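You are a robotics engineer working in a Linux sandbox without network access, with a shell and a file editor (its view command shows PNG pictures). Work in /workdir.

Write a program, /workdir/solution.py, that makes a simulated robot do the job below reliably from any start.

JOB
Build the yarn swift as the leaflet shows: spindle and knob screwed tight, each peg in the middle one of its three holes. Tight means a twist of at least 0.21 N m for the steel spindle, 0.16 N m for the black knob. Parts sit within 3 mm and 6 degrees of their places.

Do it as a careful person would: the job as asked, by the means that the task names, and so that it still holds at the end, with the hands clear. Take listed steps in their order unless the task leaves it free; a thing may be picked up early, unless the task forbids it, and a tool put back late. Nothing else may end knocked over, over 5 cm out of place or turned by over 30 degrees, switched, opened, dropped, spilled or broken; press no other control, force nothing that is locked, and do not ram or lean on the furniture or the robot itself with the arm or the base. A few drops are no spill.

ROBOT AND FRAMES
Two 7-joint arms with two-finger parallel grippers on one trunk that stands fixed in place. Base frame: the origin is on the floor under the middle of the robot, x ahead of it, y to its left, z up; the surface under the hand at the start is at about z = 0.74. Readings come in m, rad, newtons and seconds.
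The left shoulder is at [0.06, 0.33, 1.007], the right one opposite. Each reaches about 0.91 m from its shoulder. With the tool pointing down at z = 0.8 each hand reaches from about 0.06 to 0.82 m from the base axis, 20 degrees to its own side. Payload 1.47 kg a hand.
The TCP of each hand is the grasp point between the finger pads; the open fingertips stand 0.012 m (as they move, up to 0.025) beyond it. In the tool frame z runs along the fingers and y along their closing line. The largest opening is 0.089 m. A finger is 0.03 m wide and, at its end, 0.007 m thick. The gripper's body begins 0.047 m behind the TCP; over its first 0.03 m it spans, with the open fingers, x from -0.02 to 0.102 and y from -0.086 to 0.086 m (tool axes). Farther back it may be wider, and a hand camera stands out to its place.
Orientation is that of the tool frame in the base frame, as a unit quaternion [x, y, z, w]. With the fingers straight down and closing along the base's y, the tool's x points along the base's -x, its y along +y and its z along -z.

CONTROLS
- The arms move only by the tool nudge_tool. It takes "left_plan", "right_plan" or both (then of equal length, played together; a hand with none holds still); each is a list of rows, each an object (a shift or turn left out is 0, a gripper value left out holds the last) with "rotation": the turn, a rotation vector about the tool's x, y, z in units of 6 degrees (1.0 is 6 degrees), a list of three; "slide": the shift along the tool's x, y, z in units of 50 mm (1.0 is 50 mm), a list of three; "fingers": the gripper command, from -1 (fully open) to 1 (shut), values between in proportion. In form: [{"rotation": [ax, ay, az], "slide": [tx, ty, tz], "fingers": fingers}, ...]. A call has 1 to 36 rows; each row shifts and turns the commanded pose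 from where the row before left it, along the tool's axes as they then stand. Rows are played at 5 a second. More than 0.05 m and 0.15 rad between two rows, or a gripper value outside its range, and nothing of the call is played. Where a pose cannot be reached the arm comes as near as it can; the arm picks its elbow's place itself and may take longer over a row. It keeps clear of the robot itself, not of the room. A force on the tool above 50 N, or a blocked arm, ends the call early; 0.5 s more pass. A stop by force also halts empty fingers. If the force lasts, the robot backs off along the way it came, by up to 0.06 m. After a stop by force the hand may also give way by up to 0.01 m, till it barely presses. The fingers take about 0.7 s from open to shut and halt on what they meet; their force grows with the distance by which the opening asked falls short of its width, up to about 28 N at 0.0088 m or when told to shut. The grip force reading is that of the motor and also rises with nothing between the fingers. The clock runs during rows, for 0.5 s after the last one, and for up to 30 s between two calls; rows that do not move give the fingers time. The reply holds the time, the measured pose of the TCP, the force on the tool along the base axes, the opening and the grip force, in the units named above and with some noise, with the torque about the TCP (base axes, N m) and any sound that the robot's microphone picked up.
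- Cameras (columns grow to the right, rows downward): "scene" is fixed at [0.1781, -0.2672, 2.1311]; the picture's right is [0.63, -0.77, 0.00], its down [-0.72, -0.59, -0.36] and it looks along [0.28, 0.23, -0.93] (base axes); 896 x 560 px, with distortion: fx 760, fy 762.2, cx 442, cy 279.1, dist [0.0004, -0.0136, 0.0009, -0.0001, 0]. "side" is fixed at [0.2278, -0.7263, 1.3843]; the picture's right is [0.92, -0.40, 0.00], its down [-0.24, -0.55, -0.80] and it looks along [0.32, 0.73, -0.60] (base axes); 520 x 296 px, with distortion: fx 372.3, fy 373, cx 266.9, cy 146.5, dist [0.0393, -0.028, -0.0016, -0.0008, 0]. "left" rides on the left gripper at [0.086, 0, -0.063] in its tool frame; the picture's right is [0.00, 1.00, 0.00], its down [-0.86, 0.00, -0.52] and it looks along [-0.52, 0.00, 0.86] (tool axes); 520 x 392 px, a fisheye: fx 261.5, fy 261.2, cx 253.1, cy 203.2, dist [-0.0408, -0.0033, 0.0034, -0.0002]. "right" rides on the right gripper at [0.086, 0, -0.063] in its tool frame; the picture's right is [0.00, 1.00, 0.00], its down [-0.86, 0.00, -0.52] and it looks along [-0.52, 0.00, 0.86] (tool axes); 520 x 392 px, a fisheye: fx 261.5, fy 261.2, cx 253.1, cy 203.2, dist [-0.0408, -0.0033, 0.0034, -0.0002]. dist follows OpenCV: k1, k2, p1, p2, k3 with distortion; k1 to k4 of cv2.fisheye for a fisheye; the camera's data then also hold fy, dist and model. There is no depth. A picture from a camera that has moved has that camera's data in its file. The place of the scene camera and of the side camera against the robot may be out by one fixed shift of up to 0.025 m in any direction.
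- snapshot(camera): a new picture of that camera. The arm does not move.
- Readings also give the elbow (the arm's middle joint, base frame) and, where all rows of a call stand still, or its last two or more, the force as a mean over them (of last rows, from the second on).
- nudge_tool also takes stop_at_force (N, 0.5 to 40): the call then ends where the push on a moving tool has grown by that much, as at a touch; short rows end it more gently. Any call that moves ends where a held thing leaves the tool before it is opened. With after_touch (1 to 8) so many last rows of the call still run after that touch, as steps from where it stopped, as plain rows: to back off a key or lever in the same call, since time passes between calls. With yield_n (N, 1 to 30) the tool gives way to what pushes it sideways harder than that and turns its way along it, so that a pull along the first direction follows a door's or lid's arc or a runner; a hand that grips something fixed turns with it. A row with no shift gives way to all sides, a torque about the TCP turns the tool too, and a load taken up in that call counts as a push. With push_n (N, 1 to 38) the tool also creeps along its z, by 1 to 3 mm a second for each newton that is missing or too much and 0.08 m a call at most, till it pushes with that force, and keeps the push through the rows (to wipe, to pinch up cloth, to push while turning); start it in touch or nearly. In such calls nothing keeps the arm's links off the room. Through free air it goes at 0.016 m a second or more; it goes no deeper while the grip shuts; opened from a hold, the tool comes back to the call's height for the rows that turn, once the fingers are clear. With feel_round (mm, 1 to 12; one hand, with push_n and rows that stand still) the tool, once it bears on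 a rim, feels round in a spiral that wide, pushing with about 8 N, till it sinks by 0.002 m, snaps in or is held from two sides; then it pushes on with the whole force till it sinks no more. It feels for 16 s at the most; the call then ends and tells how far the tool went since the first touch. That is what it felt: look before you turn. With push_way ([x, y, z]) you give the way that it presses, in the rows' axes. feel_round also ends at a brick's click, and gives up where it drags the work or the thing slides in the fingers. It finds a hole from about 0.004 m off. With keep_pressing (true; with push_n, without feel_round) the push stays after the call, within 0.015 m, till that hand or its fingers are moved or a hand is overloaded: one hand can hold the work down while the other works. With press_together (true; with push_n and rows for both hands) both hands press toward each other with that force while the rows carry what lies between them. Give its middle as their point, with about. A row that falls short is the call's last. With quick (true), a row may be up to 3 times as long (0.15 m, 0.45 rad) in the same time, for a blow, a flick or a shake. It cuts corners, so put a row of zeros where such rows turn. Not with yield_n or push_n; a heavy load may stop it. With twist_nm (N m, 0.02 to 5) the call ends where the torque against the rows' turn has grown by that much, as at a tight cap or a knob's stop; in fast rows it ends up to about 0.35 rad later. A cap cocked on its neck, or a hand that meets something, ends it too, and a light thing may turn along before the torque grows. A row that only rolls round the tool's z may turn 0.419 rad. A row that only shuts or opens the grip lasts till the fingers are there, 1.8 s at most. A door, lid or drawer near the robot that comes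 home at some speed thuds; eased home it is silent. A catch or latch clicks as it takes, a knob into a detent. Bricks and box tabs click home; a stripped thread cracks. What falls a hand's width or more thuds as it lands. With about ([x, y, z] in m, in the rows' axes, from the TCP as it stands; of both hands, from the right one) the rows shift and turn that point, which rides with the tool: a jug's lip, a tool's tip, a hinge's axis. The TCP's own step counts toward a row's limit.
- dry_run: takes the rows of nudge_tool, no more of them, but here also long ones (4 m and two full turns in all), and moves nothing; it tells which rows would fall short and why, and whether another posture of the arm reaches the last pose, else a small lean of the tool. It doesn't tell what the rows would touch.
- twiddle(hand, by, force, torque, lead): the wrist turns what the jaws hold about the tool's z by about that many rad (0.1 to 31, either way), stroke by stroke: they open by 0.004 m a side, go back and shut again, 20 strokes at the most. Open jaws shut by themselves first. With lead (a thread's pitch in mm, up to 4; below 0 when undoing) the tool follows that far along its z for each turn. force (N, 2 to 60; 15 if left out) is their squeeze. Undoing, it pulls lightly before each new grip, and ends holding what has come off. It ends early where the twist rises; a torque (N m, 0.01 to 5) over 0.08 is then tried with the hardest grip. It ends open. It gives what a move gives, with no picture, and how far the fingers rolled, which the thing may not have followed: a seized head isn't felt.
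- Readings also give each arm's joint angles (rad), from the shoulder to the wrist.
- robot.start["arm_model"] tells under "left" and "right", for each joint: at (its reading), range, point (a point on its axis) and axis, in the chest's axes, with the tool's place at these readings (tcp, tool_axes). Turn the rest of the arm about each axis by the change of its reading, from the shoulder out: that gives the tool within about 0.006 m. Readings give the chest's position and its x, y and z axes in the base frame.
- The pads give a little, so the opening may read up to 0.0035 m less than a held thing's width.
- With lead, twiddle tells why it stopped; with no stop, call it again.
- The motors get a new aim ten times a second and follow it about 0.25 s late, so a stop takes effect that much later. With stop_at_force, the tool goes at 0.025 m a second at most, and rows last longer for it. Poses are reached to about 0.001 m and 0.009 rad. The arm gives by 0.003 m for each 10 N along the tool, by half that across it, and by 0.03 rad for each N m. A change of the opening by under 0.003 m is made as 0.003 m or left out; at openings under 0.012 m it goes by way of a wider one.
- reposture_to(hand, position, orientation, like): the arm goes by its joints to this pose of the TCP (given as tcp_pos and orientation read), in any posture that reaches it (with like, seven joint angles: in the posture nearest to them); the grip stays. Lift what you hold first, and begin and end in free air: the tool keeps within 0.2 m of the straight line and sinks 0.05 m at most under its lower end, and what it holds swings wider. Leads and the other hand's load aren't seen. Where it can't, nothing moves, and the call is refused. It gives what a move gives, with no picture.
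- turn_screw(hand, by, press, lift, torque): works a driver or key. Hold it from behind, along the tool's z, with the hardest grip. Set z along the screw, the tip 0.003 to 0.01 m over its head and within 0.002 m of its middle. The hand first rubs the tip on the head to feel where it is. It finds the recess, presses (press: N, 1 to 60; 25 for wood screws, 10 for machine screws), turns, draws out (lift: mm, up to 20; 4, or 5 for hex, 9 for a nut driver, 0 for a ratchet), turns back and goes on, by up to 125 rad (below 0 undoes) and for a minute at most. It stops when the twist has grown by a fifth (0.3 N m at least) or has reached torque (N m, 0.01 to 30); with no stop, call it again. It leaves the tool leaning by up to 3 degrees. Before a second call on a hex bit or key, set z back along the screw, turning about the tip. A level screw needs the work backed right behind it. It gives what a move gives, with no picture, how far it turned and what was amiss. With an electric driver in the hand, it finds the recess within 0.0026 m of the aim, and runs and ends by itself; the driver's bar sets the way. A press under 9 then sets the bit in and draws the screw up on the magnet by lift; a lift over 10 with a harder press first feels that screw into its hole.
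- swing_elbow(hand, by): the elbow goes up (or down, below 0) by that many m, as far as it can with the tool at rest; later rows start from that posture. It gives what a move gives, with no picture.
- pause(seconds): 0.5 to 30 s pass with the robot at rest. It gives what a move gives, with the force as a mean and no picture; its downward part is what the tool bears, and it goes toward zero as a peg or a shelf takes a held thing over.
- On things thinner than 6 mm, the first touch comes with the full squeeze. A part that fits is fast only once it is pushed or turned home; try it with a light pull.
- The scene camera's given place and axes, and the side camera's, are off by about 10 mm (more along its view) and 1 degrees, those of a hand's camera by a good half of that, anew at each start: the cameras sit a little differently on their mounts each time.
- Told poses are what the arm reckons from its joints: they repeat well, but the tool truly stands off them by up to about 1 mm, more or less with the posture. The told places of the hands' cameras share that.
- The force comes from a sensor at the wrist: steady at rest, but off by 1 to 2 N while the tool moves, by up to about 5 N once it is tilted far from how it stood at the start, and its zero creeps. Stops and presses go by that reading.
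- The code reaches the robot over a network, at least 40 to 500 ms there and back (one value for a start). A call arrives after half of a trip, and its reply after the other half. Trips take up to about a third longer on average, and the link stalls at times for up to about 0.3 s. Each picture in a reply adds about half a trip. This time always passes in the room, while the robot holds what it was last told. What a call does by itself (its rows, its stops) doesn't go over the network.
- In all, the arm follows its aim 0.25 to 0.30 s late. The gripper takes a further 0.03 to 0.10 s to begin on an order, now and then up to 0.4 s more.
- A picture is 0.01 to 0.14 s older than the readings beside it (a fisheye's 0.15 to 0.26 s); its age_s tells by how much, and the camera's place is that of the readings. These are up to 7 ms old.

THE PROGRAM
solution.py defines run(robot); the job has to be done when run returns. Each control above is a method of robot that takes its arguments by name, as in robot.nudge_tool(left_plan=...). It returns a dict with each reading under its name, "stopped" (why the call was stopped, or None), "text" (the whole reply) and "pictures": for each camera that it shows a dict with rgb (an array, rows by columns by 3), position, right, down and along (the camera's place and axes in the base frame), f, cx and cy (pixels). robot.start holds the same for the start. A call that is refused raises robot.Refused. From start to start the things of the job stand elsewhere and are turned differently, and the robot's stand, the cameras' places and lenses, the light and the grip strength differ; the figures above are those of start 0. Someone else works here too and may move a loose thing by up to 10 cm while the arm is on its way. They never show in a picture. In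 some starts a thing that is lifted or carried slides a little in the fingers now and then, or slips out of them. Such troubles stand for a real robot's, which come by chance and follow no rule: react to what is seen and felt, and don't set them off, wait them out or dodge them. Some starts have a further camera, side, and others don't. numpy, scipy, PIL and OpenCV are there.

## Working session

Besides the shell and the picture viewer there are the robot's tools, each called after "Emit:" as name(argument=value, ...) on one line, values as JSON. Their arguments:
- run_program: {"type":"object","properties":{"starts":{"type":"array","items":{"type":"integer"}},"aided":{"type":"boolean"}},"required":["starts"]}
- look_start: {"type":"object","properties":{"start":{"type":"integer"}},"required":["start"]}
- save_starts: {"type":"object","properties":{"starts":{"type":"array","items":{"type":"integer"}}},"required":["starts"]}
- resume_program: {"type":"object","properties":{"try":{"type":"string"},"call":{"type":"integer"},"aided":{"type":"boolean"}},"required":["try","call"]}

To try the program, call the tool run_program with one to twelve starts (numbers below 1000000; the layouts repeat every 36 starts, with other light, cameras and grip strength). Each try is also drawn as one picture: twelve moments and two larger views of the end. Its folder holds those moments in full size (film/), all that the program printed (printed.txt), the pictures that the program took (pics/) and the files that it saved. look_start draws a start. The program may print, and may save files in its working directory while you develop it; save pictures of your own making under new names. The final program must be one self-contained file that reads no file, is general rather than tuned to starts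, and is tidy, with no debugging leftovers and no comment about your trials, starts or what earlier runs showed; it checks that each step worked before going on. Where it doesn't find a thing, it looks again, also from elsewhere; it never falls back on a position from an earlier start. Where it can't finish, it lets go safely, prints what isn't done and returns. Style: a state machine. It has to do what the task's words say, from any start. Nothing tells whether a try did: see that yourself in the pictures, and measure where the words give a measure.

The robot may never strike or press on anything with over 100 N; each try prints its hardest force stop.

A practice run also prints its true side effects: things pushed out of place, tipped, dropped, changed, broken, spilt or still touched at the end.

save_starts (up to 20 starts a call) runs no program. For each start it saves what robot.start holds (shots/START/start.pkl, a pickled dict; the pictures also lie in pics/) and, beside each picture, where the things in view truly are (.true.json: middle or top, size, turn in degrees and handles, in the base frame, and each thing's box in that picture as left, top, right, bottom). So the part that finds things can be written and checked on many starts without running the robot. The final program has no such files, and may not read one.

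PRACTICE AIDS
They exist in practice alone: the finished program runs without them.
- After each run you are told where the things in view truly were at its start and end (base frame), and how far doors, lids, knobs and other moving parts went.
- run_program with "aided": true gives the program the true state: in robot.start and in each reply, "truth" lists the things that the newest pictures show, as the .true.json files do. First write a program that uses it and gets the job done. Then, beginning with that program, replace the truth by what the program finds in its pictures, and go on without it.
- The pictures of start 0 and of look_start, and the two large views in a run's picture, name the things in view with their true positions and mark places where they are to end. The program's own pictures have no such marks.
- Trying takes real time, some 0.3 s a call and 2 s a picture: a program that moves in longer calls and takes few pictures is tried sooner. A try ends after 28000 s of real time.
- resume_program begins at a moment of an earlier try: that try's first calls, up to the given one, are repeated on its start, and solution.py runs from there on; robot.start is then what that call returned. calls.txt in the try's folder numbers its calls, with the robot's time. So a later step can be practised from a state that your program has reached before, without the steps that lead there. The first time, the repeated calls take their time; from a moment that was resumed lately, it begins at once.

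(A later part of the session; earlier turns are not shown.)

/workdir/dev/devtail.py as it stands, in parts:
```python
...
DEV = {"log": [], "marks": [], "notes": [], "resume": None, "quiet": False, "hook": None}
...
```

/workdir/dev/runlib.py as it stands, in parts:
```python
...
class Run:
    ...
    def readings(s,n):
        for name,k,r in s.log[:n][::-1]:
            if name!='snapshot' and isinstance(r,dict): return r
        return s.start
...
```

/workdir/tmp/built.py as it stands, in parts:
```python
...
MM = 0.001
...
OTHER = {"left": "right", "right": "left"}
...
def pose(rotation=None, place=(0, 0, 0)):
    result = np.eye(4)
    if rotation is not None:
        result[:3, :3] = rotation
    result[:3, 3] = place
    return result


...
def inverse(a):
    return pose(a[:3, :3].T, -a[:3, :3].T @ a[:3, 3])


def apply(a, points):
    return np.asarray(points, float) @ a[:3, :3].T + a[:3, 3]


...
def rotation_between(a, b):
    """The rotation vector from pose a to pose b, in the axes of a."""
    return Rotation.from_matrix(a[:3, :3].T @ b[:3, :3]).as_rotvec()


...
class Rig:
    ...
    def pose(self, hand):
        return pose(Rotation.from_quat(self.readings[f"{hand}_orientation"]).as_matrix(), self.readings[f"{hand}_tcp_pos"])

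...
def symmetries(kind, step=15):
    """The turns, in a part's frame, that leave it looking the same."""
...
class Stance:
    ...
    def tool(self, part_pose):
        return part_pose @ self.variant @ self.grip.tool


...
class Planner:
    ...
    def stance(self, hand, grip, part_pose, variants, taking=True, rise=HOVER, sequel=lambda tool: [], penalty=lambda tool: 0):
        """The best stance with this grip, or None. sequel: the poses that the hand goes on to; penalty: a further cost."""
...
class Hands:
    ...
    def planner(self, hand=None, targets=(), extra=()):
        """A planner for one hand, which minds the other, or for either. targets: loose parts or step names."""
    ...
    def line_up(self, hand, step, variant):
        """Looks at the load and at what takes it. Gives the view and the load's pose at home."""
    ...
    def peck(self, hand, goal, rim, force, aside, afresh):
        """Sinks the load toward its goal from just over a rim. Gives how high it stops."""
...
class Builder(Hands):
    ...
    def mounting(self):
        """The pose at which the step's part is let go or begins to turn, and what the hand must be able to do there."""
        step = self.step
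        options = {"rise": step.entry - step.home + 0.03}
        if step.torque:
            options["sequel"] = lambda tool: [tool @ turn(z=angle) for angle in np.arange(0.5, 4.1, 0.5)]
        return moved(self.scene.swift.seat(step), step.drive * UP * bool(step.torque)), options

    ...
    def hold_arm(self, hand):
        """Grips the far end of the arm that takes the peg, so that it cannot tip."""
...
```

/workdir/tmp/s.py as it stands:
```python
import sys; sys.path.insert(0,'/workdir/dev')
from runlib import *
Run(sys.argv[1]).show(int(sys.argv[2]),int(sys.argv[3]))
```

View /workdir/tmp/a.png

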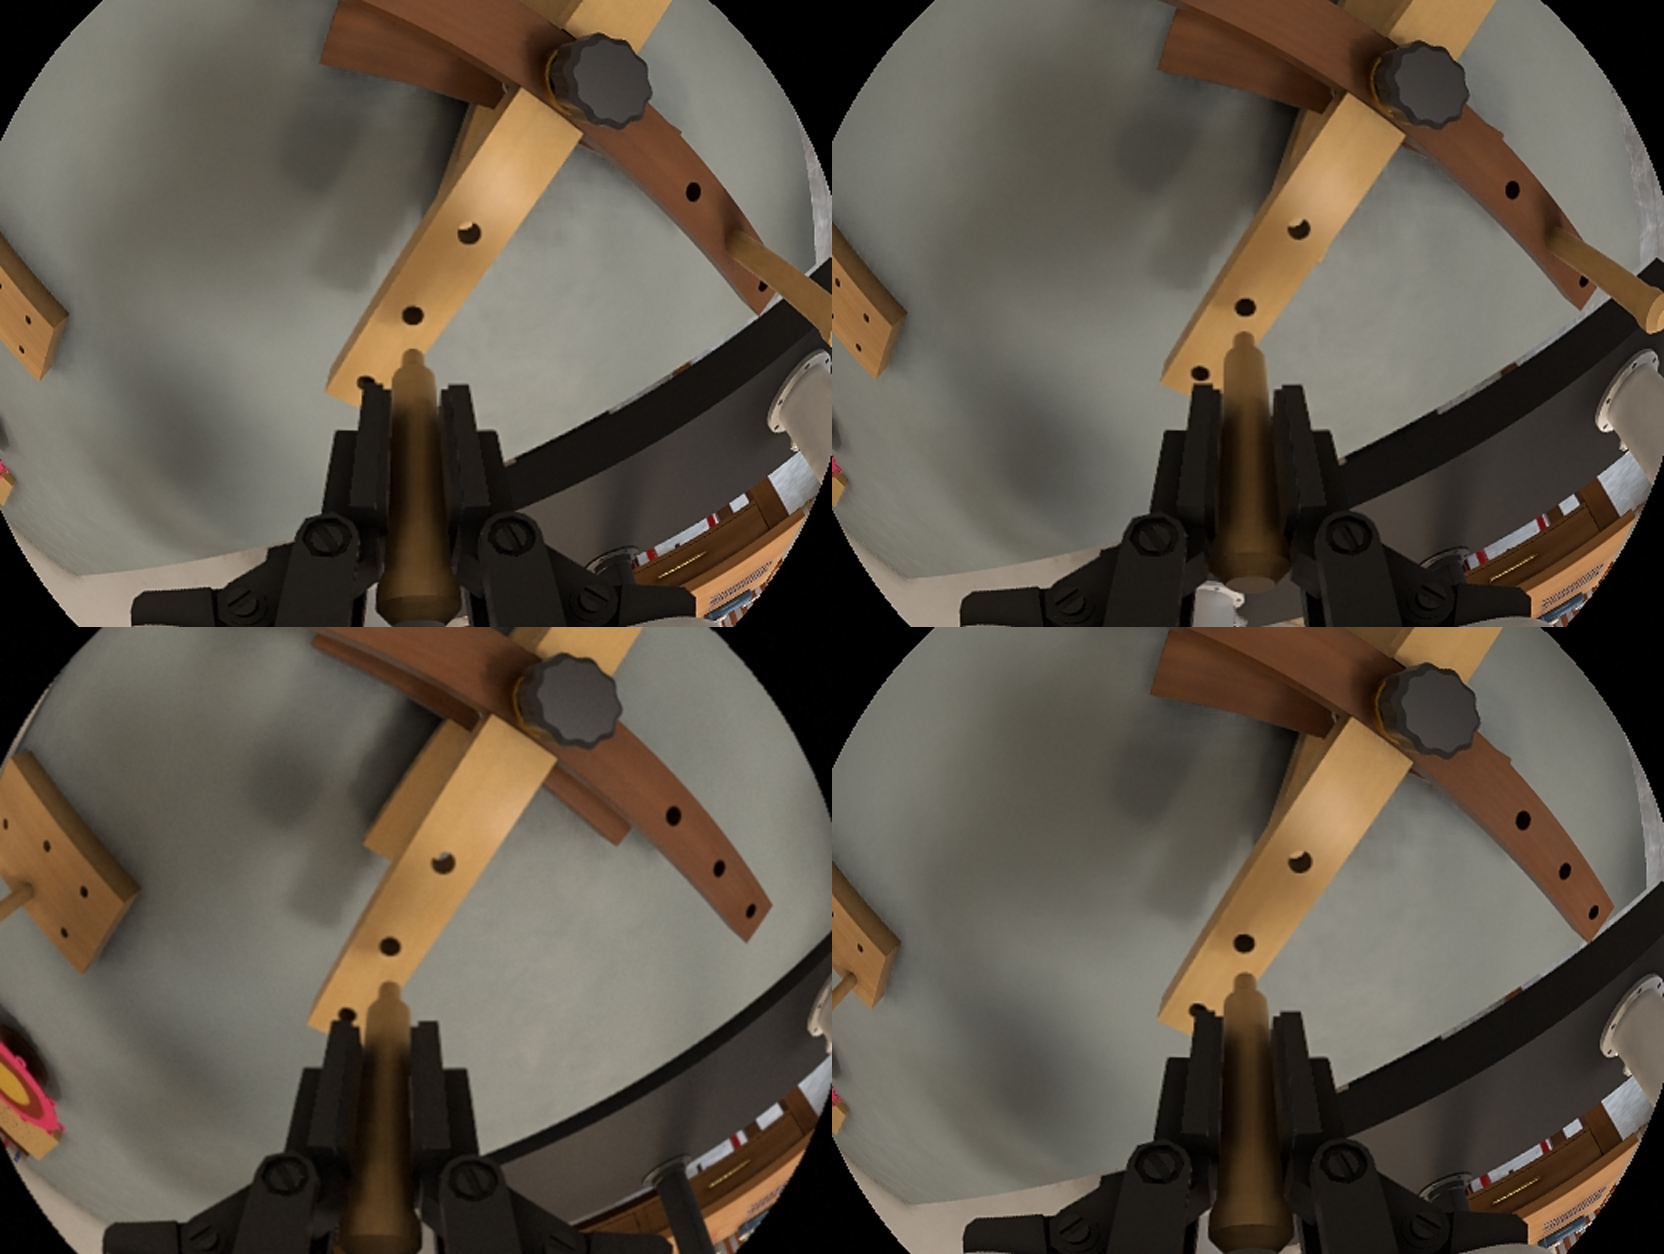

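```bash
cd /workdir; cat > tmp/pg2.py <<'E'
import sys,re,glob; sys.path.insert(0,'/workdir/dev')
from runlib import *
for run in sys.argv[1:]:
    R=Run(run); notes=open(f'/workdir/runs/{run}/notes.txt').read().splitlines()
    cur=None; seqs=[]
    for l in notes:
        m=re.match(r'\s*(\d+) t=\d+ (\w+) (.*)',l)
        if m: cur={'aim':None,'gaps':[],'name':m[3]} if m[2]=='MOUNT' and m[3].startswith('peg') else None; seqs+= [cur] if cur else []; continue
        if cur is None: continue
        m=re.match(r'\s*(\d+) aim',l)
        if m: cur['aim']=int(m[1])
        m=re.match(r'\s*(\d+) gap (\S+)',l)
        if m: cur['gaps'].append((int(m[1]),float(m[2])))
    for s in seqs:
        if not s['aim']: continue
        n=s['aim']; h=R.log[n-1][1]['camera']; o=OTHER[h]; r0=R.readings(n); H0=tool(r0,o)
        out=[]
        for c,g in s['gaps'][:4]:
            r=R.readings(c-1); H=tool(r,o); T=tool(R.readings(c),h)
            tip=T[:3,3]
            d=apply(H@inverse(H0),tip)-tip
            out.append('%5.1f hole d(tool xy) %s yaw %.2f Mz %.2f'%(g,(d@T[:3,:2]*1000).round(1),np.degrees(rotation_between(H0,H)[2]),r[o+'_moment'][2]))
        print(run,s['name'],len(s['gaps']),' | '.join(out[1:]))
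E
python3 tmp/pg2.py $(ls runs | grep 033_) | cut -c1-230
```

```text
033_start28 peg 1 2   6.5 hole d(tool xy) [ 0.3 -0.2] yaw -0.00 Mz 0.03
033_start28 peg 2 2   6.5 hole d(tool xy) [ 0.5 -0.7] yaw 0.10 Mz 0.02
033_start28 peg 3 2   4.0 hole d(tool xy) [ 0.3 -0.2] yaw 0.00 Mz 0.02
033_start28 peg 4 2   4.8 hole d(tool xy) [ 0.2 -0.2] yaw 0.00 Mz 0.02
033_start29 peg 2 2   5.9 hole d(tool xy) [ 0.2 -0. ] yaw 0.00 Mz -0.01
033_start29 peg 3 2   6.1 hole d(tool xy) [ 0.4 -0.5] yaw 0.10 Mz 0.01
033_start29 peg 4 2  -1.3 hole d(tool xy) [ 0.2 -0.4] yaw 0.00 Mz 0.04
033_start29 peg 1 2   4.6 hole d(tool xy) [-0.  -0.4] yaw 0.00 Mz 0.04
033_start35 peg 2 2   6.6 hole d(tool xy) [-0.  -0.9] yaw 0.25 Mz -0.16
033_start35 peg 3 2  -0.3 hole d(tool xy) [ 0.7 -0.3] yaw 0.00 Mz -0.01
033_start35 peg 4 2  -1.2 hole d(tool xy) [ 0.3 -0.2] yaw 0.00 Mz 0.03
033_start35 peg 1 2   6.6 hole d(tool xy) [ 0.  -0.1] yaw -0.07 Mz 0.06
033_start36 peg 1 2   6.5 hole d(tool xy) [ 0.9 -0.8] yaw 0.25 Mz -0.07
033_start36 peg 2 2  -1.3 hole d(tool xy) [ 0.7 -0.6] yaw 0.16 Mz -0.10
033_start36 peg 3 2   6.2 hole d(tool xy) [ 0.8 -0.3] yaw 0.06 Mz -0.03
033_start36 peg 4 2  -1.1 hole d(tool xy) [-0.   0.2] yaw -0.09 Mz -0.01
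033_start39 peg 2 3  13.3 hole d(tool xy) [ 0.6 -0.5] yaw 0.16 Mz -0.11 |  -0.9 hole d(tool xy) [ 1.2 -0.5] yaw 0.16 Mz 0.02
033_start39 peg 3 2  -0.8 hole d(tool xy) [0.2 0.2] yaw -0.16 Mz 0.02
033_start39 peg 4 2  -1.1 hole d(tool xy) [0.2 0.6] yaw -0.12 Mz 0.03
033_start39 peg 1 2   5.8 hole d(tool xy) [0.2 0.4] yaw -0.01 Mz -0.07
033_start43 peg 4 2   7.7 hole d(tool xy) [ 0.2 -0.4] yaw -0.00 Mz 0.00
033_start43 peg 1 2  -0.9 hole d(tool xy) [-0.2  0. ] yaw -0.10 Mz 0.01
033_start43 peg 2 2   6.5 hole d(tool xy) [ 0.2 -0.4] yaw 0.00 Mz -0.02
033_start43 peg 3 7  13.4 hole d(tool xy) [-0.3  0.8] yaw -0.16 Mz 0.03 |  13.1 hole d(tool xy) [-0.3  0.8] yaw -0.25 Mz 0.10 |  12.6 hole d(tool xy) [-0.3  0.7] yaw -0.16 Mz 0.18
033_start43 peg 3 9  14.4 hole d(tool xy) [0.4 0.5] yaw -0.11 Mz 0.18 |  14.5 hole d(tool xy) [0.2 0.4] yaw -0.17 Mz 0.04 |  14.1 hole d(tool xy) [-0.   0.2] yaw -0.17 Mz 0.02
033_start43 peg 3 7  14.1 hole d(tool xy) [ 0.4 -0.3] yaw -0.06 Mz 0.05 |  14.4 hole d(tool xy) [0.1 0.4] yaw 0.00 Mz -0.11 |  13.8 hole d(tool xy) [-0.  -0.2] yaw 0.00 Mz 0.10
033_start47 peg 2 2   7.7 hole d(tool xy) [ 0.1 -0. ] yaw 0.00 Mz 0.03
033_start47 peg 3 2   0.1 hole d(tool xy) [ 0.1 -0.1] yaw 0.00 Mz -0.03
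033_start47 peg 4 4  13.2 hole d(tool xy) [-0.4  0.9] yaw -0.24 Mz 0.05 |  12.9 hole d(tool xy) [-0.6  0.9] yaw -0.31 Mz 0.04 |   6.6 hole d(tool xy) [-0.1  0.6] yaw -0.16 Mz 0.15
033_start47 peg 1 2   6.9 hole d(tool xy) [-0.5  0.6] yaw -0.15 Mz 0.07
033_start48 peg 4 2   4.3 hole d(tool xy) [ 0.8 -1.4] yaw 0.25 Mz 0.00
033_start48 peg 1 2  -1.3 hole d(tool xy) [ 0.2 -0. ] yaw 0.00 Mz 0.06
033_start48 peg 2 2   6.1 hole d(tool xy) [-0.   0.4] yaw -0.02 Mz -0.02
033_start48 peg 3 2   0.3 hole d(tool xy) [ 0.6 -0.2] yaw -0.01 Mz 0.06
033_start58 peg 2 2  -1.4 hole d(tool xy) [0.1 0.1] yaw -0.10 Mz 0.05
033_start58 peg 3 2   6.4 hole d(tool xy) [ 0.2 -0.3] yaw 0.00 Mz 0.03
033_start58 peg 4 2   5.3 hole d(tool xy) [ 1.1 -1.6] yaw 0.24 Mz 0.01
033_start58 peg 1 2   7.2 hole d(tool xy) [ 0.3 -0.4] yaw 0.10 Mz 0.03
033_start61 peg 2 2   6.7 hole d(tool xy) [-0.3  0.2] yaw -0.10 Mz 0.03
033_start61 peg 3 2   8.7 hole d(tool xy) [-0.3  0.8] yaw -0.25 Mz 0.02
033_start61 peg 4 2  -1.4 hole d(tool xy) [-0.6  1.1] yaw -0.26 Mz -0.13
033_start61 peg 1 2   5.8 hole d(tool xy) [-0.9  1. ] yaw -0.25 Mz 0.03
033_start69 peg 1 2   0.8 hole d(tool xy) [-0.3  0.2] yaw -0.10 Mz 0.01
033_start69 peg 2 2   4.2 hole d(tool xy) [-0.2  0.4] yaw -0.16 Mz 0.02
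033_start69 peg 3 10  13.2 hole d(tool xy) [-0.2  0.7] yaw -0.24 Mz 0.03 |  13.7 hole d(tool xy) [0.2 0.1] yaw 0.00 Mz 0.11 |  12.8 hole d(tool xy) [0.4 0.3] yaw -0.01 Mz -0.01
033_start69 peg 3 2  -1.7 hole d(tool xy) [ 0.3 -0.2] yaw 0.10 Mz -0.11
033_start69 peg 4 2  -0.8 hole d(tool xy) [-0.  -0.1] yaw 0.06 Mz -0.04
```

```bash
cd /workdir; cat dev/build.py; cat tmp/e1.py; ls dev
```

```text
"""build.py final | dev [extra.py] | resume RUN CALL [extra.py]"""
import sys,glob,re,pickle,zlib,base64
src=''.join(open(f).read() for f in sorted(glob.glob('/workdir/src/[a-z]_*.py')))
mode=sys.argv[1]
if mode=='final': out=''.join(l for l in src.splitlines(True) if not l.rstrip().endswith('#DEV'))
else:
    out=src+open('/workdir/dev/devtail.py').read(); rest=sys.argv[2:]
    if mode=='resume':
        start,log,marks=pickle.load(open(f'/workdir/runs/{rest[0]}/log.pkl','rb'))
        n,state,blob=[m for m in marks if m[0]==int(rest[1])][0]
        first={k:start[k] for k in ('arm_model','chest axes','chest position')}; first['pictures']={h:{k:v for k,v in start['pictures'][h].items() if k!='rgb'} for h in ('left','right')}
        out+='\nDEV["resume"]=%r\n'%base64.b64encode(zlib.compress(pickle.dumps((first,state,blob)))); rest=rest[2:]; calls=open(f'/workdir/runs/{sys.argv[2]}/calls.txt').read().splitlines(); print('resume at',n,state,'-> call',n+len(calls)-len(log))
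    for f in rest: out+='\n'+open(f).read()
open('/workdir/solution.py','w').write(out); compile(out,'solution.py','exec'); print(len(out.splitlines()),'lines')
def main(b, state):
    DEV["echo"]=True
    rig=b.rig; (hand,load),=b.loads.items(); p0=rig.pose(hand)
    def show(t): print(t,((rig.pose(hand)-p0)[:3,3]*1000).round(1),rig.force(hand),rig.readings["time_s"],rig.readings["stopped"])
    def tr():
        T=rig.robot.snapshot(camera=hand)["truth"]; print([(t["name"][-7:],t["centre"],t["tilt"]) for t in T if any(k in t["name"] for k in("knob","spindle"))])
    show("start"); tr()
    rig.play(hand,[STILL]*6,push_n=3); show("push")
    print("caught?",b.has_caught(hand,load)); show("pulled")
    for d in ([0,0],[2.5,0],[-2.5,0],[0,2.5],[0,-2.5],[3,3]):
        rig.move(hand,moved(p0,8*MM*UP)); rig.move(hand,moved(p0,np.r_[d,3]*MM),rest=2); show("over %s"%d)
        rig.play(hand,[STILL]*2,push_n=5,feel_round=4); show(" felt"); print("   ",[l for l in rig.readings["text"].split("\n") if "fel" in l or "went" in l][:2]); 
    tr()
DEV["main"]=main
ba1.py
build.py
cam.py
cases.py
colstat.py
crop.py
devtail.py
expA.py
expB.py
expC.py
expT.py
explib.py
head.py
head2.py
kin.py
layouts.py
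lib.py
meas.py
mkdrop.py
mkscenes.py
mosaic.py
ov1.py
plansim.py
runlib.py
showlog.py
startmodel.py
stats.py
sub.py
swfail.py
t1.py
t10.py
t11.py
t12.py
t2.py
t20.py
t21.py
t22.py
t3.py
t30.py
t31.py
t4.py
t40.py
t41.py
t5.py
t50.py
t51.py
t52.py
t53.py
t6.py
t63.py
t7.py
t70.py
t8.py
t9.py
truth.py
```

```bash
cd /workdir; cat dev/devtail.py; cat > tmp/e2.py <<'E'
def main(b, state):
    DEV["echo"]=True
    rig=b.rig; (hand,load),=b.loads.items(); step=b.step; swift=b.scene.swift
    seat, options = b.mounting()
    give = b.planner(hand).stance(hand, load.grip, seat, symmetries(step.kind), False, **options)
    b.hold_arm(OTHER[hand])
    view, goal = b.line_up(hand, step, give.variant)
    tool0 = goal @ inverse(load.body.pose)
    def tr():
        T=rig.robot.snapshot(camera=hand)["truth"]; print([(t["name"][-7:],t["centre"],t["tilt"]) for t in T if any(k in t["name"] for k in("peg","spindle","beech arm"))])
    tr()
    gap=b.peck(hand, goal, step.drive, 2.5, np.zeros(2), True)
    tr()
    for y in (0,-1.5,1.5,-3,3):
        for x in (-3,-1.5,0,1.5,3):
            g=b.peck(hand, goal, gap, 2.5, np.array([x,y])*MM, False)
            print("SCAN",x,y,((inverse(tool0)@rig.pose(hand))[:2,3]*1000).round(1),round(g*1000,1))
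    g=b.peck(hand, goal, gap, 2.5, np.zeros(2), True); tr()
    g=b.peck(hand, goal, gap, 15, np.zeros(2), True); tr()
    g=b.peck(hand, goal, gap, 22, np.zeros(2), True); tr()
DEV["main"]=main
E
python3 dev/build.py resume 033_start43 429 tmp/e2.py
```

```text
# ---- development wrapper (never in the final program) ----
import pickle, time, traceback, base64, zlib
DEV = {"log": [], "marks": [], "notes": [], "resume": None, "quiet": False, "hook": None}


def _fmt(v):
    if isinstance(v, (float, np.floating)): return "%.2f" % v
    if isinstance(v, np.ndarray): return "[" + " ".join("%.1f" % a if abs(a) >= 1 or a == 0 else "%.2f" % a for a in v.ravel()) + "]"
    return str(v)


def note(*a):
    DEV["notes"].append("   %d " % len(DEV["log"]) + " ".join(map(_fmt, a)))
    if DEV.get("echo"): print(DEV["notes"][-1])


def truth_note(rig, body):
    """how far the estimate is from the truth (aided runs)"""
    if not DEV["log"]: return
    T = [t for t in DEV["log"][-1][2].get("truth", []) if "centre" in t and body.kind in t["name"] and (body.kind != "peg" or "block" not in t["name"])]
    if T:
        t = min(T, key=lambda t: norm(body.middle - t["centre"])); d = (body.middle - t["centre"]) * 1000
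        if norm(d) > 1.6: note("  ERR", body.kind, d, "tilt", t["tilt"], np.degrees(lean(body.pose)))


def yaw_note(rig, hand):
    if "truth" not in rig.readings: return ""
    T = rig.robot.snapshot(camera=hand)["truth"]
    return " ".join("%s=%.0f" % (t["name"].split()[-1][:4], t["yaw"]) for t in T if any(k in t["name"] for k in ("spindle", "knob", "walnut foot")))


def _freeze(b):
    return pickle.dumps(_plain({k: v for k, v in vars(b).items() if k != "rig"} | {"mounts": b.rig.mounts}, {}))


def _plain(o, memo):
    if isinstance(o, Shape): return ("@shape", next(k for k, s in SHAPES.items() if s is o))
    if isinstance(o, Step): return ("@step", o.name)
    if isinstance(o, Enum): return ("@state", o.name)
    if isinstance(o, Counter): return ("@counter", [(_plain(k, memo), v) for k, v in o.items()])
    if isinstance(o, dict): return ("@dict", [(_plain(k, memo), _plain(v, memo)) for k, v in o.items()])
    if isinstance(o, (list, set, tuple)): return ("@" + type(o).__name__, [_plain(v, memo) for v in o])
    if type(o).__name__ == "View": return None
    if hasattr(o, "__dict__"):
        if id(o) in memo: return ("@ref", memo[id(o)])
        memo[id(o)] = n = len(memo)
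        return ("@obj", type(o).__name__, n, _plain(vars(o), memo))
    return o


def _thaw(o, memo):
    if not isinstance(o, tuple): return o
    t = o[0]
    if t == "@shape": return SHAPES[o[1]]
    if t == "@step": return STEP[o[1]]
    if t == "@state": return State[o[1]]
    if t == "@counter": return Counter({_thaw(k, memo): v for k, v in o[1]})
    if t == "@dict": return {_thaw(k, memo): _thaw(v, memo) for k, v in o[1]}
    if t == "@ref": return memo[o[1]]
    if t == "@obj":
        c = globals()[o[1]]
        x = memo[o[2]] = Scene() if c is Scene else object.__new__(c)
        vars(x).update(_thaw(o[3], memo)); return x
    return {"@list": list, "@set": set, "@tuple": tuple}[t](_thaw(v, memo) for v in o[1])


def mark(b, state):
    DEV["marks"].append((len(DEV["log"]), state.name, _freeze(b)))
    if state is not State.NEXT_STEP:
        DEV["notes"].append("%d t=%.0f %s %s" % (len(DEV["log"]), b.rig.readings.get("time_s", 0), state.name, b.step.name))
        if DEV.get("echo"): print(DEV["notes"][-1])
    if DEV["hook"]: DEV["hook"](b, state)


def restore(robot, blob):
    b = Builder(robot); d = _thaw(pickle.loads(blob), {})
    b.rig.mounts = d.pop("mounts"); vars(b).update(d); return b


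class Logger:
    def __init__(s, robot, start): s.robot, s.start, s.Refused = robot, start, robot.Refused
    def __getattr__(s, name):
        def f(**k):
            try: r = getattr(s.robot, name)(**k)
            except s.Refused as e:
                DEV["log"].append((name, k, str(e))); note("REFUSED", name, e); raise
            DEV["log"].append((name, k, r))
            for line in r["text"].split("\n"):
                if any(w in line for w in ("heard", "out of reach", "left the tool", "blocked", "fell short", "kept clear")): note("!!", line[:200])
            return r
        return f


def run(robot):
    t0 = time.time(); start = robot.start
    if DEV["resume"]:
        first, state, blob = pickle.loads(zlib.decompress(base64.b64decode(DEV["resume"])))
        start = {**first, **{k: v for k, v in start.items() if k != "pictures"}}
    try:
        lg = Logger(robot, start)
        if DEV["resume"]:
            lg.start = {**start, **lg.pause(seconds=0.5), "pictures": first["pictures"]}
            b = restore(lg, blob)
            DEV.get("main", lambda b, s: b.run(s))(b, State[state])
        else: Builder(lg).run()
    except Exception:
        print(traceback.format_exc()[-700:])
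    finally:
        print("calls", len(DEV["log"]), "real %.0f" % (time.time() - t0))
        open("notes.txt", "w").write("\n".join(DEV["notes"]) + "\n")
        pickle.dump((start, DEV["log"], DEV["marks"]), open("log.pkl", "wb"))
resume at 429 MOUNT -> call 429
2710 lines
```

Emit:
resume_program(try="033_start43", call=429, aided=true)

```text
start 43: the program ran to its end; ended at 1147 s after 90 calls; force stops 0; side effects: sw arm0 is still touched; sw peg2 is still touched; picture: runs/034_start43/film.png
truly, at the start (base frame, m): beech foot middle [0.693, 0.115, 0.753], turned -124.0 degrees; walnut foot middle [0.653, -0.032, 0.753], turned 179.0 degrees; beech arm middle [0.434, 0.173, 0.749], turned 121.0 degrees; walnut arm middle [0.439, -0.164, 0.749], turned -113.0 degrees; wooden spacer middle [0.691, -0.215, 0.753], turned -32.0 degrees; brass bearing ring middle [0.699, -0.27, 0.744], turned 111.0 degrees; brass bearing ring middle [0.74, -0.161, 0.744], turned -74.0 degrees; wooden peg middle [0.617, 0.334, 0.798], turned 97.0 degrees; wooden peg middle [0.623, 0.285, 0.798], turned 97.0 degrees; wooden peg middle [0.666, 0.34, 0.798], turned 97.0 degrees; wooden peg middle [0.672, 0.291, 0.798], turned 97.0 degrees; steel spindle middle [0.753, 0.354, 0.799], turned 54.0 degrees; black knob middle [0.795, -0.06, 0.75], turned -139.0 degrees; starched round mat middle [0.675, 0.67, 0.788], turned -79.0 degrees; drying stand middle [0.675, 0.67, 0.763], turned 90.0 degrees
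truly, at the end (base frame, m): beech foot middle [0.513, -0.115, 0.753], turned 128.0 degrees; walnut foot middle [0.513, -0.115, 0.753], turned -141.0 degrees; beech arm middle [0.513, -0.115, 0.825], turned -64.0 degrees; walnut arm middle [0.513, -0.116, 0.825], turned 26.0 degrees; wooden spacer middle [0.513, -0.115, 0.795], turned -12.0 degrees; brass bearing ring middle [0.513, -0.115, 0.838], turned -165.0 degrees; brass bearing ring middle [0.513, -0.115, 0.812], turned -105.0 degrees; wooden peg middle [0.611, -0.066, 0.866], turned -34.0 degrees; wooden peg middle [0.414, -0.162, 0.866], turned -169.0 degrees; wooden peg middle [0.465, -0.015, 0.861], turned 53.0 degrees; wooden peg middle [0.56, -0.213, 0.871], turned -64.0 degrees; steel spindle middle [0.513, -0.115, 0.799], turned -110.0 degrees; black knob middle [0.513, -0.115, 0.853], turned -55.0 degrees; peg block middle [0.669, 0.315, 0.753], turned -83.0 degrees
0 0.10 -0.50]
SCAN 0 0 [-0.  -0.3] 12.0
   23 gap 12.30 [0.50 0.30 -1.1]
SCAN 1.5 0 [ 1.  -0.2] 12.3
   26 gap 15.80 [-0.20 1.4 -2.3]
SCAN 3 0 [ 2.6 -0.1] 15.8
   29 gap 14.50 [0.0 0.50 -0.10]
SCAN -3 -1.5 [-3.3 -1.6] 14.5
   31 gap 14.40 [0.40 0.50 0.10]
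SCAN -1.5 -1.5 [-1.1 -1.2] 14.4
   33 gap 12.50 [0.30 0.60 0.60]
SCAN 0 -1.5 [ 1. -1.] 12.5
   36 gap 12.20 [0.60 -0.10 -0.80]
SCAN 1.5 -1.5 [ 2.1 -1.4] 12.2
   38 gap 12.40 [0.0 0.40 -0.90]
SCAN 3 -1.5 [ 3.2 -1.5] 12.4
   40 gap 14.90 [0.60 0.50 -0.20]
SCAN -3 1.5 [-2.3  1.7] 14.9
   43 gap 14.60 [0.10 0.20 -0.60]
SCAN -1.5 1.5 [-1.3  1.2] 14.6
   45 gap 14.50 [0.10 0.40 0.0]
SCAN 0 1.5 [-0.3  2.2] 14.5
   48 gap 14.80 [0.0 0.30 -0.40]
SCAN 1.5 1.5 [1.2 0.8] 14.8
   50 gap 14.60 [0.40 0.60 0.10]
SCAN 3 1.5 [3.6 2.1] 14.6
   52 gap 14.70 [0.50 0.30 0.10]
SCAN -3 -3 [-3.1 -3.7] 14.7
   54 gap 14.40 [0.20 0.40 -0.10]
SCAN -1.5 -3 [-1.6 -3.8] 14.4
   56 gap 12.20 [1.0 -1.5 -2.1]
SCAN 0 -3 [ 0.7 -2.4] 12.2
   58 gap 12.50 [0.20 -0.30 -0.70]
SCAN 1.5 -3 [ 1.6 -3. ] 12.5
   61 gap 12.10 [0.60 -0.70 -0.90]
SCAN 3 -3 [ 3.2 -3.3] 12.1
   64 gap 14.60 [0.60 0.60 -0.10]
SCAN -3 3 [-3.5  3.9] 14.6
   67 gap 14.90 [0.50 0.50 -0.40]
SCAN -1.5 3 [-1.7  3. ] 14.9
   69 gap 15.00 [0.40 0.70 0.50]
SCAN 0 3 [0.2 3.1] 15.0
   71 gap 15.20 [0.30 0.50 -0.50]
SCAN 1.5 3 [1.7 2.8] 15.2
   73 gap 15.00 [0.0 0.50 -0.10]
SCAN 3 3 [3.  3.4] 15.0
   77 gap 14.80 [0.50 0.70 0.10]
[('ech arm', [0.513, -0.114, 0.825], 0), ('den peg', [0.612, -0.067, 0.866], 1), ('den peg', [0.414, -0.162, 0.865], 0), ('den peg', [0.465, -0.015, 0.881], 1), ('den peg', [0.56, -0.214, 0.866], 0), ('spindle', [0.514, -0.115, 0.799], 0), ('g block', [0.669, 0.315, 0.753], 0)]
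   83 gap 7.20 [-0.60 1.7 -5.2]
[('ech arm', [0.514, -0.115, 0.828], 0), ('den peg', [0.613, -0.068, 0.87], 1), ('den peg', [0.415, -0.162, 0.868], 0), ('den peg', [0.468, -0.016, 0.875], 2), ('den peg', [0.56, -0.215, 0.869], 0), ('spindle', [0.515, -0.115, 0.801], 0), ('g block', [0.669, 0.315, 0.753], 0)]
   90 gap -6.50 [-3.0 3.4 17.1]
Traceback (most recent call last):
  File "solution.py", line 2679, in run
    DEV.get("main", lambda b, s: b.run(s))(b, State[state])
    ~~~~~~~~~~~~~~~~~~~~~~~~~~~~~~~~~~~~~~^^^^^^^^^^^^^^^^^
  File "solution.py", line 2709, in main
    g=b.peck(hand, goal, gap, 22, np.zeros(2), True); tr()
  File "solution.py", line 2015, in peck
    raise Mishap("it meets nothing at its place")
<run_path>.Mishap: it meets nothing at its place

calls 90 real 350
```

```bash
cd /workdir; head -40 runs/034_start43/printed.txt | cut -c1-330; python3 tmp/s.py 034_start43 1 30 | cut -c1-150;  python3 tmp/s.py 034_start43 72 90 | cut -c1-150
```

```text
   3 cross beech arm 0.85 188 218
   3 cross beech foot 0.90 133 145
   3 swift [-0.91 -0.53 0.0] [128.2 -140.0 -64.8 26.4]
   5 grip 28.10 23.10 [0.50 -0.80 0.20]
   7 slid? 0.87 8 10 1.00 8 8
   7 load 1 [-1.2 -0.04 -0.01] [0.06 -0.15 0.00] 0.87 8
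   7 cross beech arm 0.97 204 211
   7 cross beech foot 0.96 65 67
   7 swift [-0.57 0.07 0.0] [128.8 -140.6 -64.8 26.0]
   7 aim beech arm [0.16 0.08 -0.00] 0.95 90
[('ech arm', [0.512, -0.115, 0.825], 0), ('den peg', [0.61, -0.067, 0.866], 1), ('den peg', [0.413, -0.163, 0.866], 0), ('den peg', [0.465, -0.015, 0.906], 1), ('den peg', [0.559, -0.215, 0.866], 1), ('spindle', [0.511, -0.115, 0.799], 0), ('g block', [0.669, 0.315, 0.753], 0)]
   11 gap 11.90 [0.60 0.40 0.90]
[('ech arm', [0.512, -0.115, 0.825], 0), ('den peg', [0.61, -0.067, 0.866], 1), ('den peg', [0.413, -0.163, 0.866], 0), ('den peg', [0.465, -0.016, 0.878], 1), ('den peg', [0.559, -0.215, 0.866], 1), ('spindle', [0.511, -0.115, 0.799], 0), ('g block', [0.669, 0.315, 0.753], 0)]
   15 gap 11.90 [0.80 -1.8 -1.1]
SCAN -3 0 [-1.4  0.4] 11.9
   18 gap 12.60 [0.20 -0.50 -0.50]
SCAN -1.5 0 [-1.9  0.4] 12.6
   21 gap 12.00 [0.30 0.10 -0.50]
SCAN 0 0 [-0.  -0.3] 12.0
   23 gap 12.30 [0.50 0.30 -1.1]
SCAN 1.5 0 [ 1.  -0.2] 12.3
   26 gap 15.80 [-0.20 1.4 -2.3]
SCAN 3 0 [ 2.6 -0.1] 15.8
   29 gap 14.50 [0.0 0.50 -0.10]
SCAN -3 -1.5 [-3.3 -1.6] 14.5
   31 gap 14.40 [0.40 0.50 0.10]
SCAN -1.5 -1.5 [-1.1 -1.2] 14.4
   33 gap 12.50 [0.30 0.60 0.60]
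SCAN 0 -1.5 [ 1. -1.] 12.5
   36 gap 12.20 [0.60 -0.10 -0.80]
SCAN 1.5 -1.5 [ 2.1 -1.4] 12.2
   38 gap 12.40 [0.0 0.40 -0.90]
SCAN 3 -1.5 [ 3.2 -1.5] 12.4
   40 gap 14.90 [0.60 0.50 -0.20]
SCAN -3 1.5 [-2.3  1.7] 14.9
   43 gap 14.60 [0.10 0.20 -0.60]
SCAN -1.5 1.5 [-1.3  1.2] 14.6
   45 gap 14.50 [0.10 0.40 0.0]
SCAN 0 1.5 [-0.3  2.2] 14.5
   48 gap 14.80 [0.0 0.30 -0.40]
1 pause r 0 {'seconds': 0.5} t1023.9 [ 379.6 -438.9 1029.9] F [0.0, 0.0, -0.3] M [-0.03, 0.0, -0.01] w49.7 
2 nudge r 14 {} t1027.7 [ 576.9 -252.9  901.4] F [0.4, -0.4, 0.1] M [0.02, 0.05, 0.0] w57.5 
3 snap right
4 nudge r 15 {'stop_at_force': 4} t1031.8 [ 577.4 -254.2  846.7] F [0.3, -0.7, 0.1] M [0.06, 0.04, 0.0] w57.5 
5 nudge r 1 {} t1033.0 [ 577.5 -254.2  846.8] F [0.5, -0.8, 0.2] M [0.08, 0.05, -0.02] w28.1 
6 nudge l 16 {} t1036.9 [464.3 -15.1 918.4] F [0.5, 0.6, -0.6] M [-0.1, 0.05, -0.01] w14.0 
7 snap left
8 snap left
9 nudge l 1 {} t1038.7 [464.5 -15.4 911.6] F [0.2, 0.8, -0.3] M [-0.12, 0.01, 0.0] w14.0 
10 nudge l 3 {} t1040.0 [464.3 -15.1 900.5] F [0.3, 0.7, -0.3] M [-0.12, 0.02, -0.01] w14.0 
11 nudge l 20 {'stop_at_force': 2.5} t1042.6 [465.2 -16.  890.5] F [0.6, 0.4, 0.9] M [-0.15, -0.05, 0.01] w14.0 stopped in row 10 (left hand): the for
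12 snap left
13 nudge l 1 {} t1043.6 [464.9 -15.1 893.5] F [0.8, -1.0, -2.5] M [-0.21, -0.07, -0.02] w14.0 
14 nudge r 2 {} t1044.7 [ 577.4 -254.   847.2] F [-0.4, 1.7, -0.4] M [0.24, 0.13, -0.06] w28.1 
15 nudge l 15 {'stop_at_force': 2.5} t1046.6 [462.9 -14.8 890.5] F [0.8, -1.8, -1.1] M [-0.21, 0.02, -0.02] w14.0 stopped in row 7 (left hand): the fo
16 nudge l 1 {} t1047.5 [461.9 -14.  893.7] F [1.5, -2.1, -3.0] M [-0.24, -0.11, -0.02] w14.0 
17 nudge r 2 {} t1048.6 [ 576.9 -253.3  846.1] F [-1.8, 2.2, 0.0] M [0.29, 0.15, 0.13] w28.1 
18 nudge l 16 {'stop_at_force': 2.5} t1050.4 [462.5 -14.5 891.2] F [0.2, -0.5, -0.5] M [-0.18, -0.02, -0.01] w14.0 stopped in row 6 (left hand): the f
19 nudge l 1 {} t1051.3 [462.4 -13.8 894. ] F [0.6, -1.2, -3.3] M [-0.25, -0.02, -0.01] w14.0 
20 nudge r 2 {} t1052.3 [ 577.  -253.6  845.8] F [-0.8, 2.5, 0.4] M [0.15, 0.14, -0.04] w28.1 
21 nudge l 16 {'stop_at_force': 2.5} t1054.3 [464.4 -15.  890.6] F [0.3, 0.1, -0.5] M [-0.12, 0.04, 0.0] w14.0 stopped in row 7 (left hand): the force
22 nudge l 1 {} t1055.1 [464.2 -14.6 894. ] F [0.5, -0.3, -2.8] M [-0.12, -0.04, -0.01] w14.0 
23 nudge l 16 {'stop_at_force': 2.5} t1057.0 [465.2 -15.6 890.9] F [0.5, 0.3, -1.1] M [-0.05, 0.02, -0.01] w14.0 stopped in row 6 (left hand): the for
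24 nudge l 1 {} t1057.9 [465.2 -15.9 893.7] F [-0.1, 2.0, -2.9] M [-0.03, 0.07, -0.01] w14.0 
25 nudge r 2 {} t1058.9 [ 577.8 -254.8  846.4] F [1.1, -2.4, 0.2] M [-0.17, -0.04, 0.02] w28.1 
26 nudge l 16 {'stop_at_force': 2.5} t1060.2 [466.5 -16.6 894.4] F [-0.2, 1.4, -2.3] M [-0.08, 0.03, -0.01] w14.0 stopped in row 3 (left hand): the fo
27 nudge l 1 {} t1061.0 [467.  -17.9 898.2] F [0.3, 0.4, -0.5] M [-0.09, 0.01, -0.01] w14.0 
28 nudge r 2 {} t1062.1 [ 576.8 -254.2  846.3] F [0.5, -1.3, 0.2] M [-0.13, -0.1, -0.05] w28.1 
29 nudge l 18 {'stop_at_force': 2.5} t1064.2 [462.5 -12.1 893.1] F [0.0, 0.5, -0.1] M [-0.08, 0.0, -0.01] w14.0 stopped in row 7 (left hand): the forc
30 nudge l 1 {} t1065.1 [462.4 -11.9 897.4] F [0.2, 0.7, -0.6] M [-0.11, 0.01, -0.01] w14.0 
72 nudge l 1 {} t1120.2 [464.1 -18.3 897.6] F [0.2, 0.9, -0.5] M [-0.14, 0.01, -0.02] w14.0 
73 nudge l 18 {'stop_at_force': 2.5} t1122.0 [464.8 -19.7 893.6] F [0.0, 0.5, -0.1] M [-0.1, -0.03, -0.01] w14.0 stopped in row 6 (left hand): the for
74 nudge l 1 {} t1122.8 [464.6 -15.  908.2] F [0.5, 1.1, -0.4] M [-0.14, 0.04, -0.02] w14.0 
75 nudge l 3 {} t1124.0 [463.9 -15.5 897.3] F [0.0, 1.0, -0.6] M [-0.15, -0.02, -0.01] w14.0 
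76 nudge l 3 {} t1125.3 [464.  -15.5 897.4] F [0.0, 0.7, -0.5] M [-0.11, -0.02, -0.01] w14.0 
77 nudge l 18 {'stop_at_force': 2.5} t1127.1 [465.  -14.8 893.4] F [0.5, 0.7, 0.1] M [-0.14, 0.02, -0.01] w14.0 stopped in row 6 (left hand): the forc
78 snap left
79 nudge l 1 {} t1128.2 [464.3 -15.  908.7] F [0.3, 0.6, -0.4] M [-0.1, 0.01, -0.01] w14.0 
80 nudge l 3 {} t1129.4 [463.7 -16.  896.8] F [0.4, 0.9, -0.6] M [-0.14, 0.04, -0.01] w14.0 
81 nudge l 3 {} t1130.7 [464.5 -14.7 897.8] F [0.1, 0.6, -0.6] M [-0.1, -0.01, -0.01] w14.0 
82 nudge l 3 {} t1131.9 [464.5 -16.  897.7] F [0.1, 0.5, -0.6] M [-0.1, -0.01, -0.01] w14.0 
83 nudge l 21 {'stop_at_force': 15} t1135.7 [466.5 -15.6 885.8] F [-0.6, 1.7, -5.2] M [-0.03, 0.06, -0.02] w14.0 stopped in row 16 (left hand): the fo
84 snap left
85 nudge l 1 {} t1136.8 [465.4 -16.5 910.1] F [0.2, 1.3, -5.3] M [-0.1, -0.03, -0.03] w14.0 
86 nudge l 3 {} t1138.1 [464.4 -15.7 898. ] F [1.6, -1.8, -3.9] M [-0.16, -0.09, 0.0] w14.0 
87 nudge l 3 {} t1139.3 [464.6 -15.8 897.7] F [1.9, -1.8, -3.9] M [-0.22, -0.07, 0.0] w14.0 
88 nudge l 3 {} t1140.6 [464.  -15.2 897.9] F [2.0, -2.3, -4.0] M [-0.24, -0.1, 0.0] w14.0 
89 nudge r 4 {} t1142.0 [ 577.4 -253.2  846.6] F [-2.4, 3.1, -2.7] M [0.07, 0.0, 0.16] w28.1 
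90 nudge l 22 {'stop_at_force': 22} t1147.1 [465.4 -15.4 872.1] F [-3.0, 3.4, 17.1] M [-0.14, 0.1, 0.0] w14.0 
```

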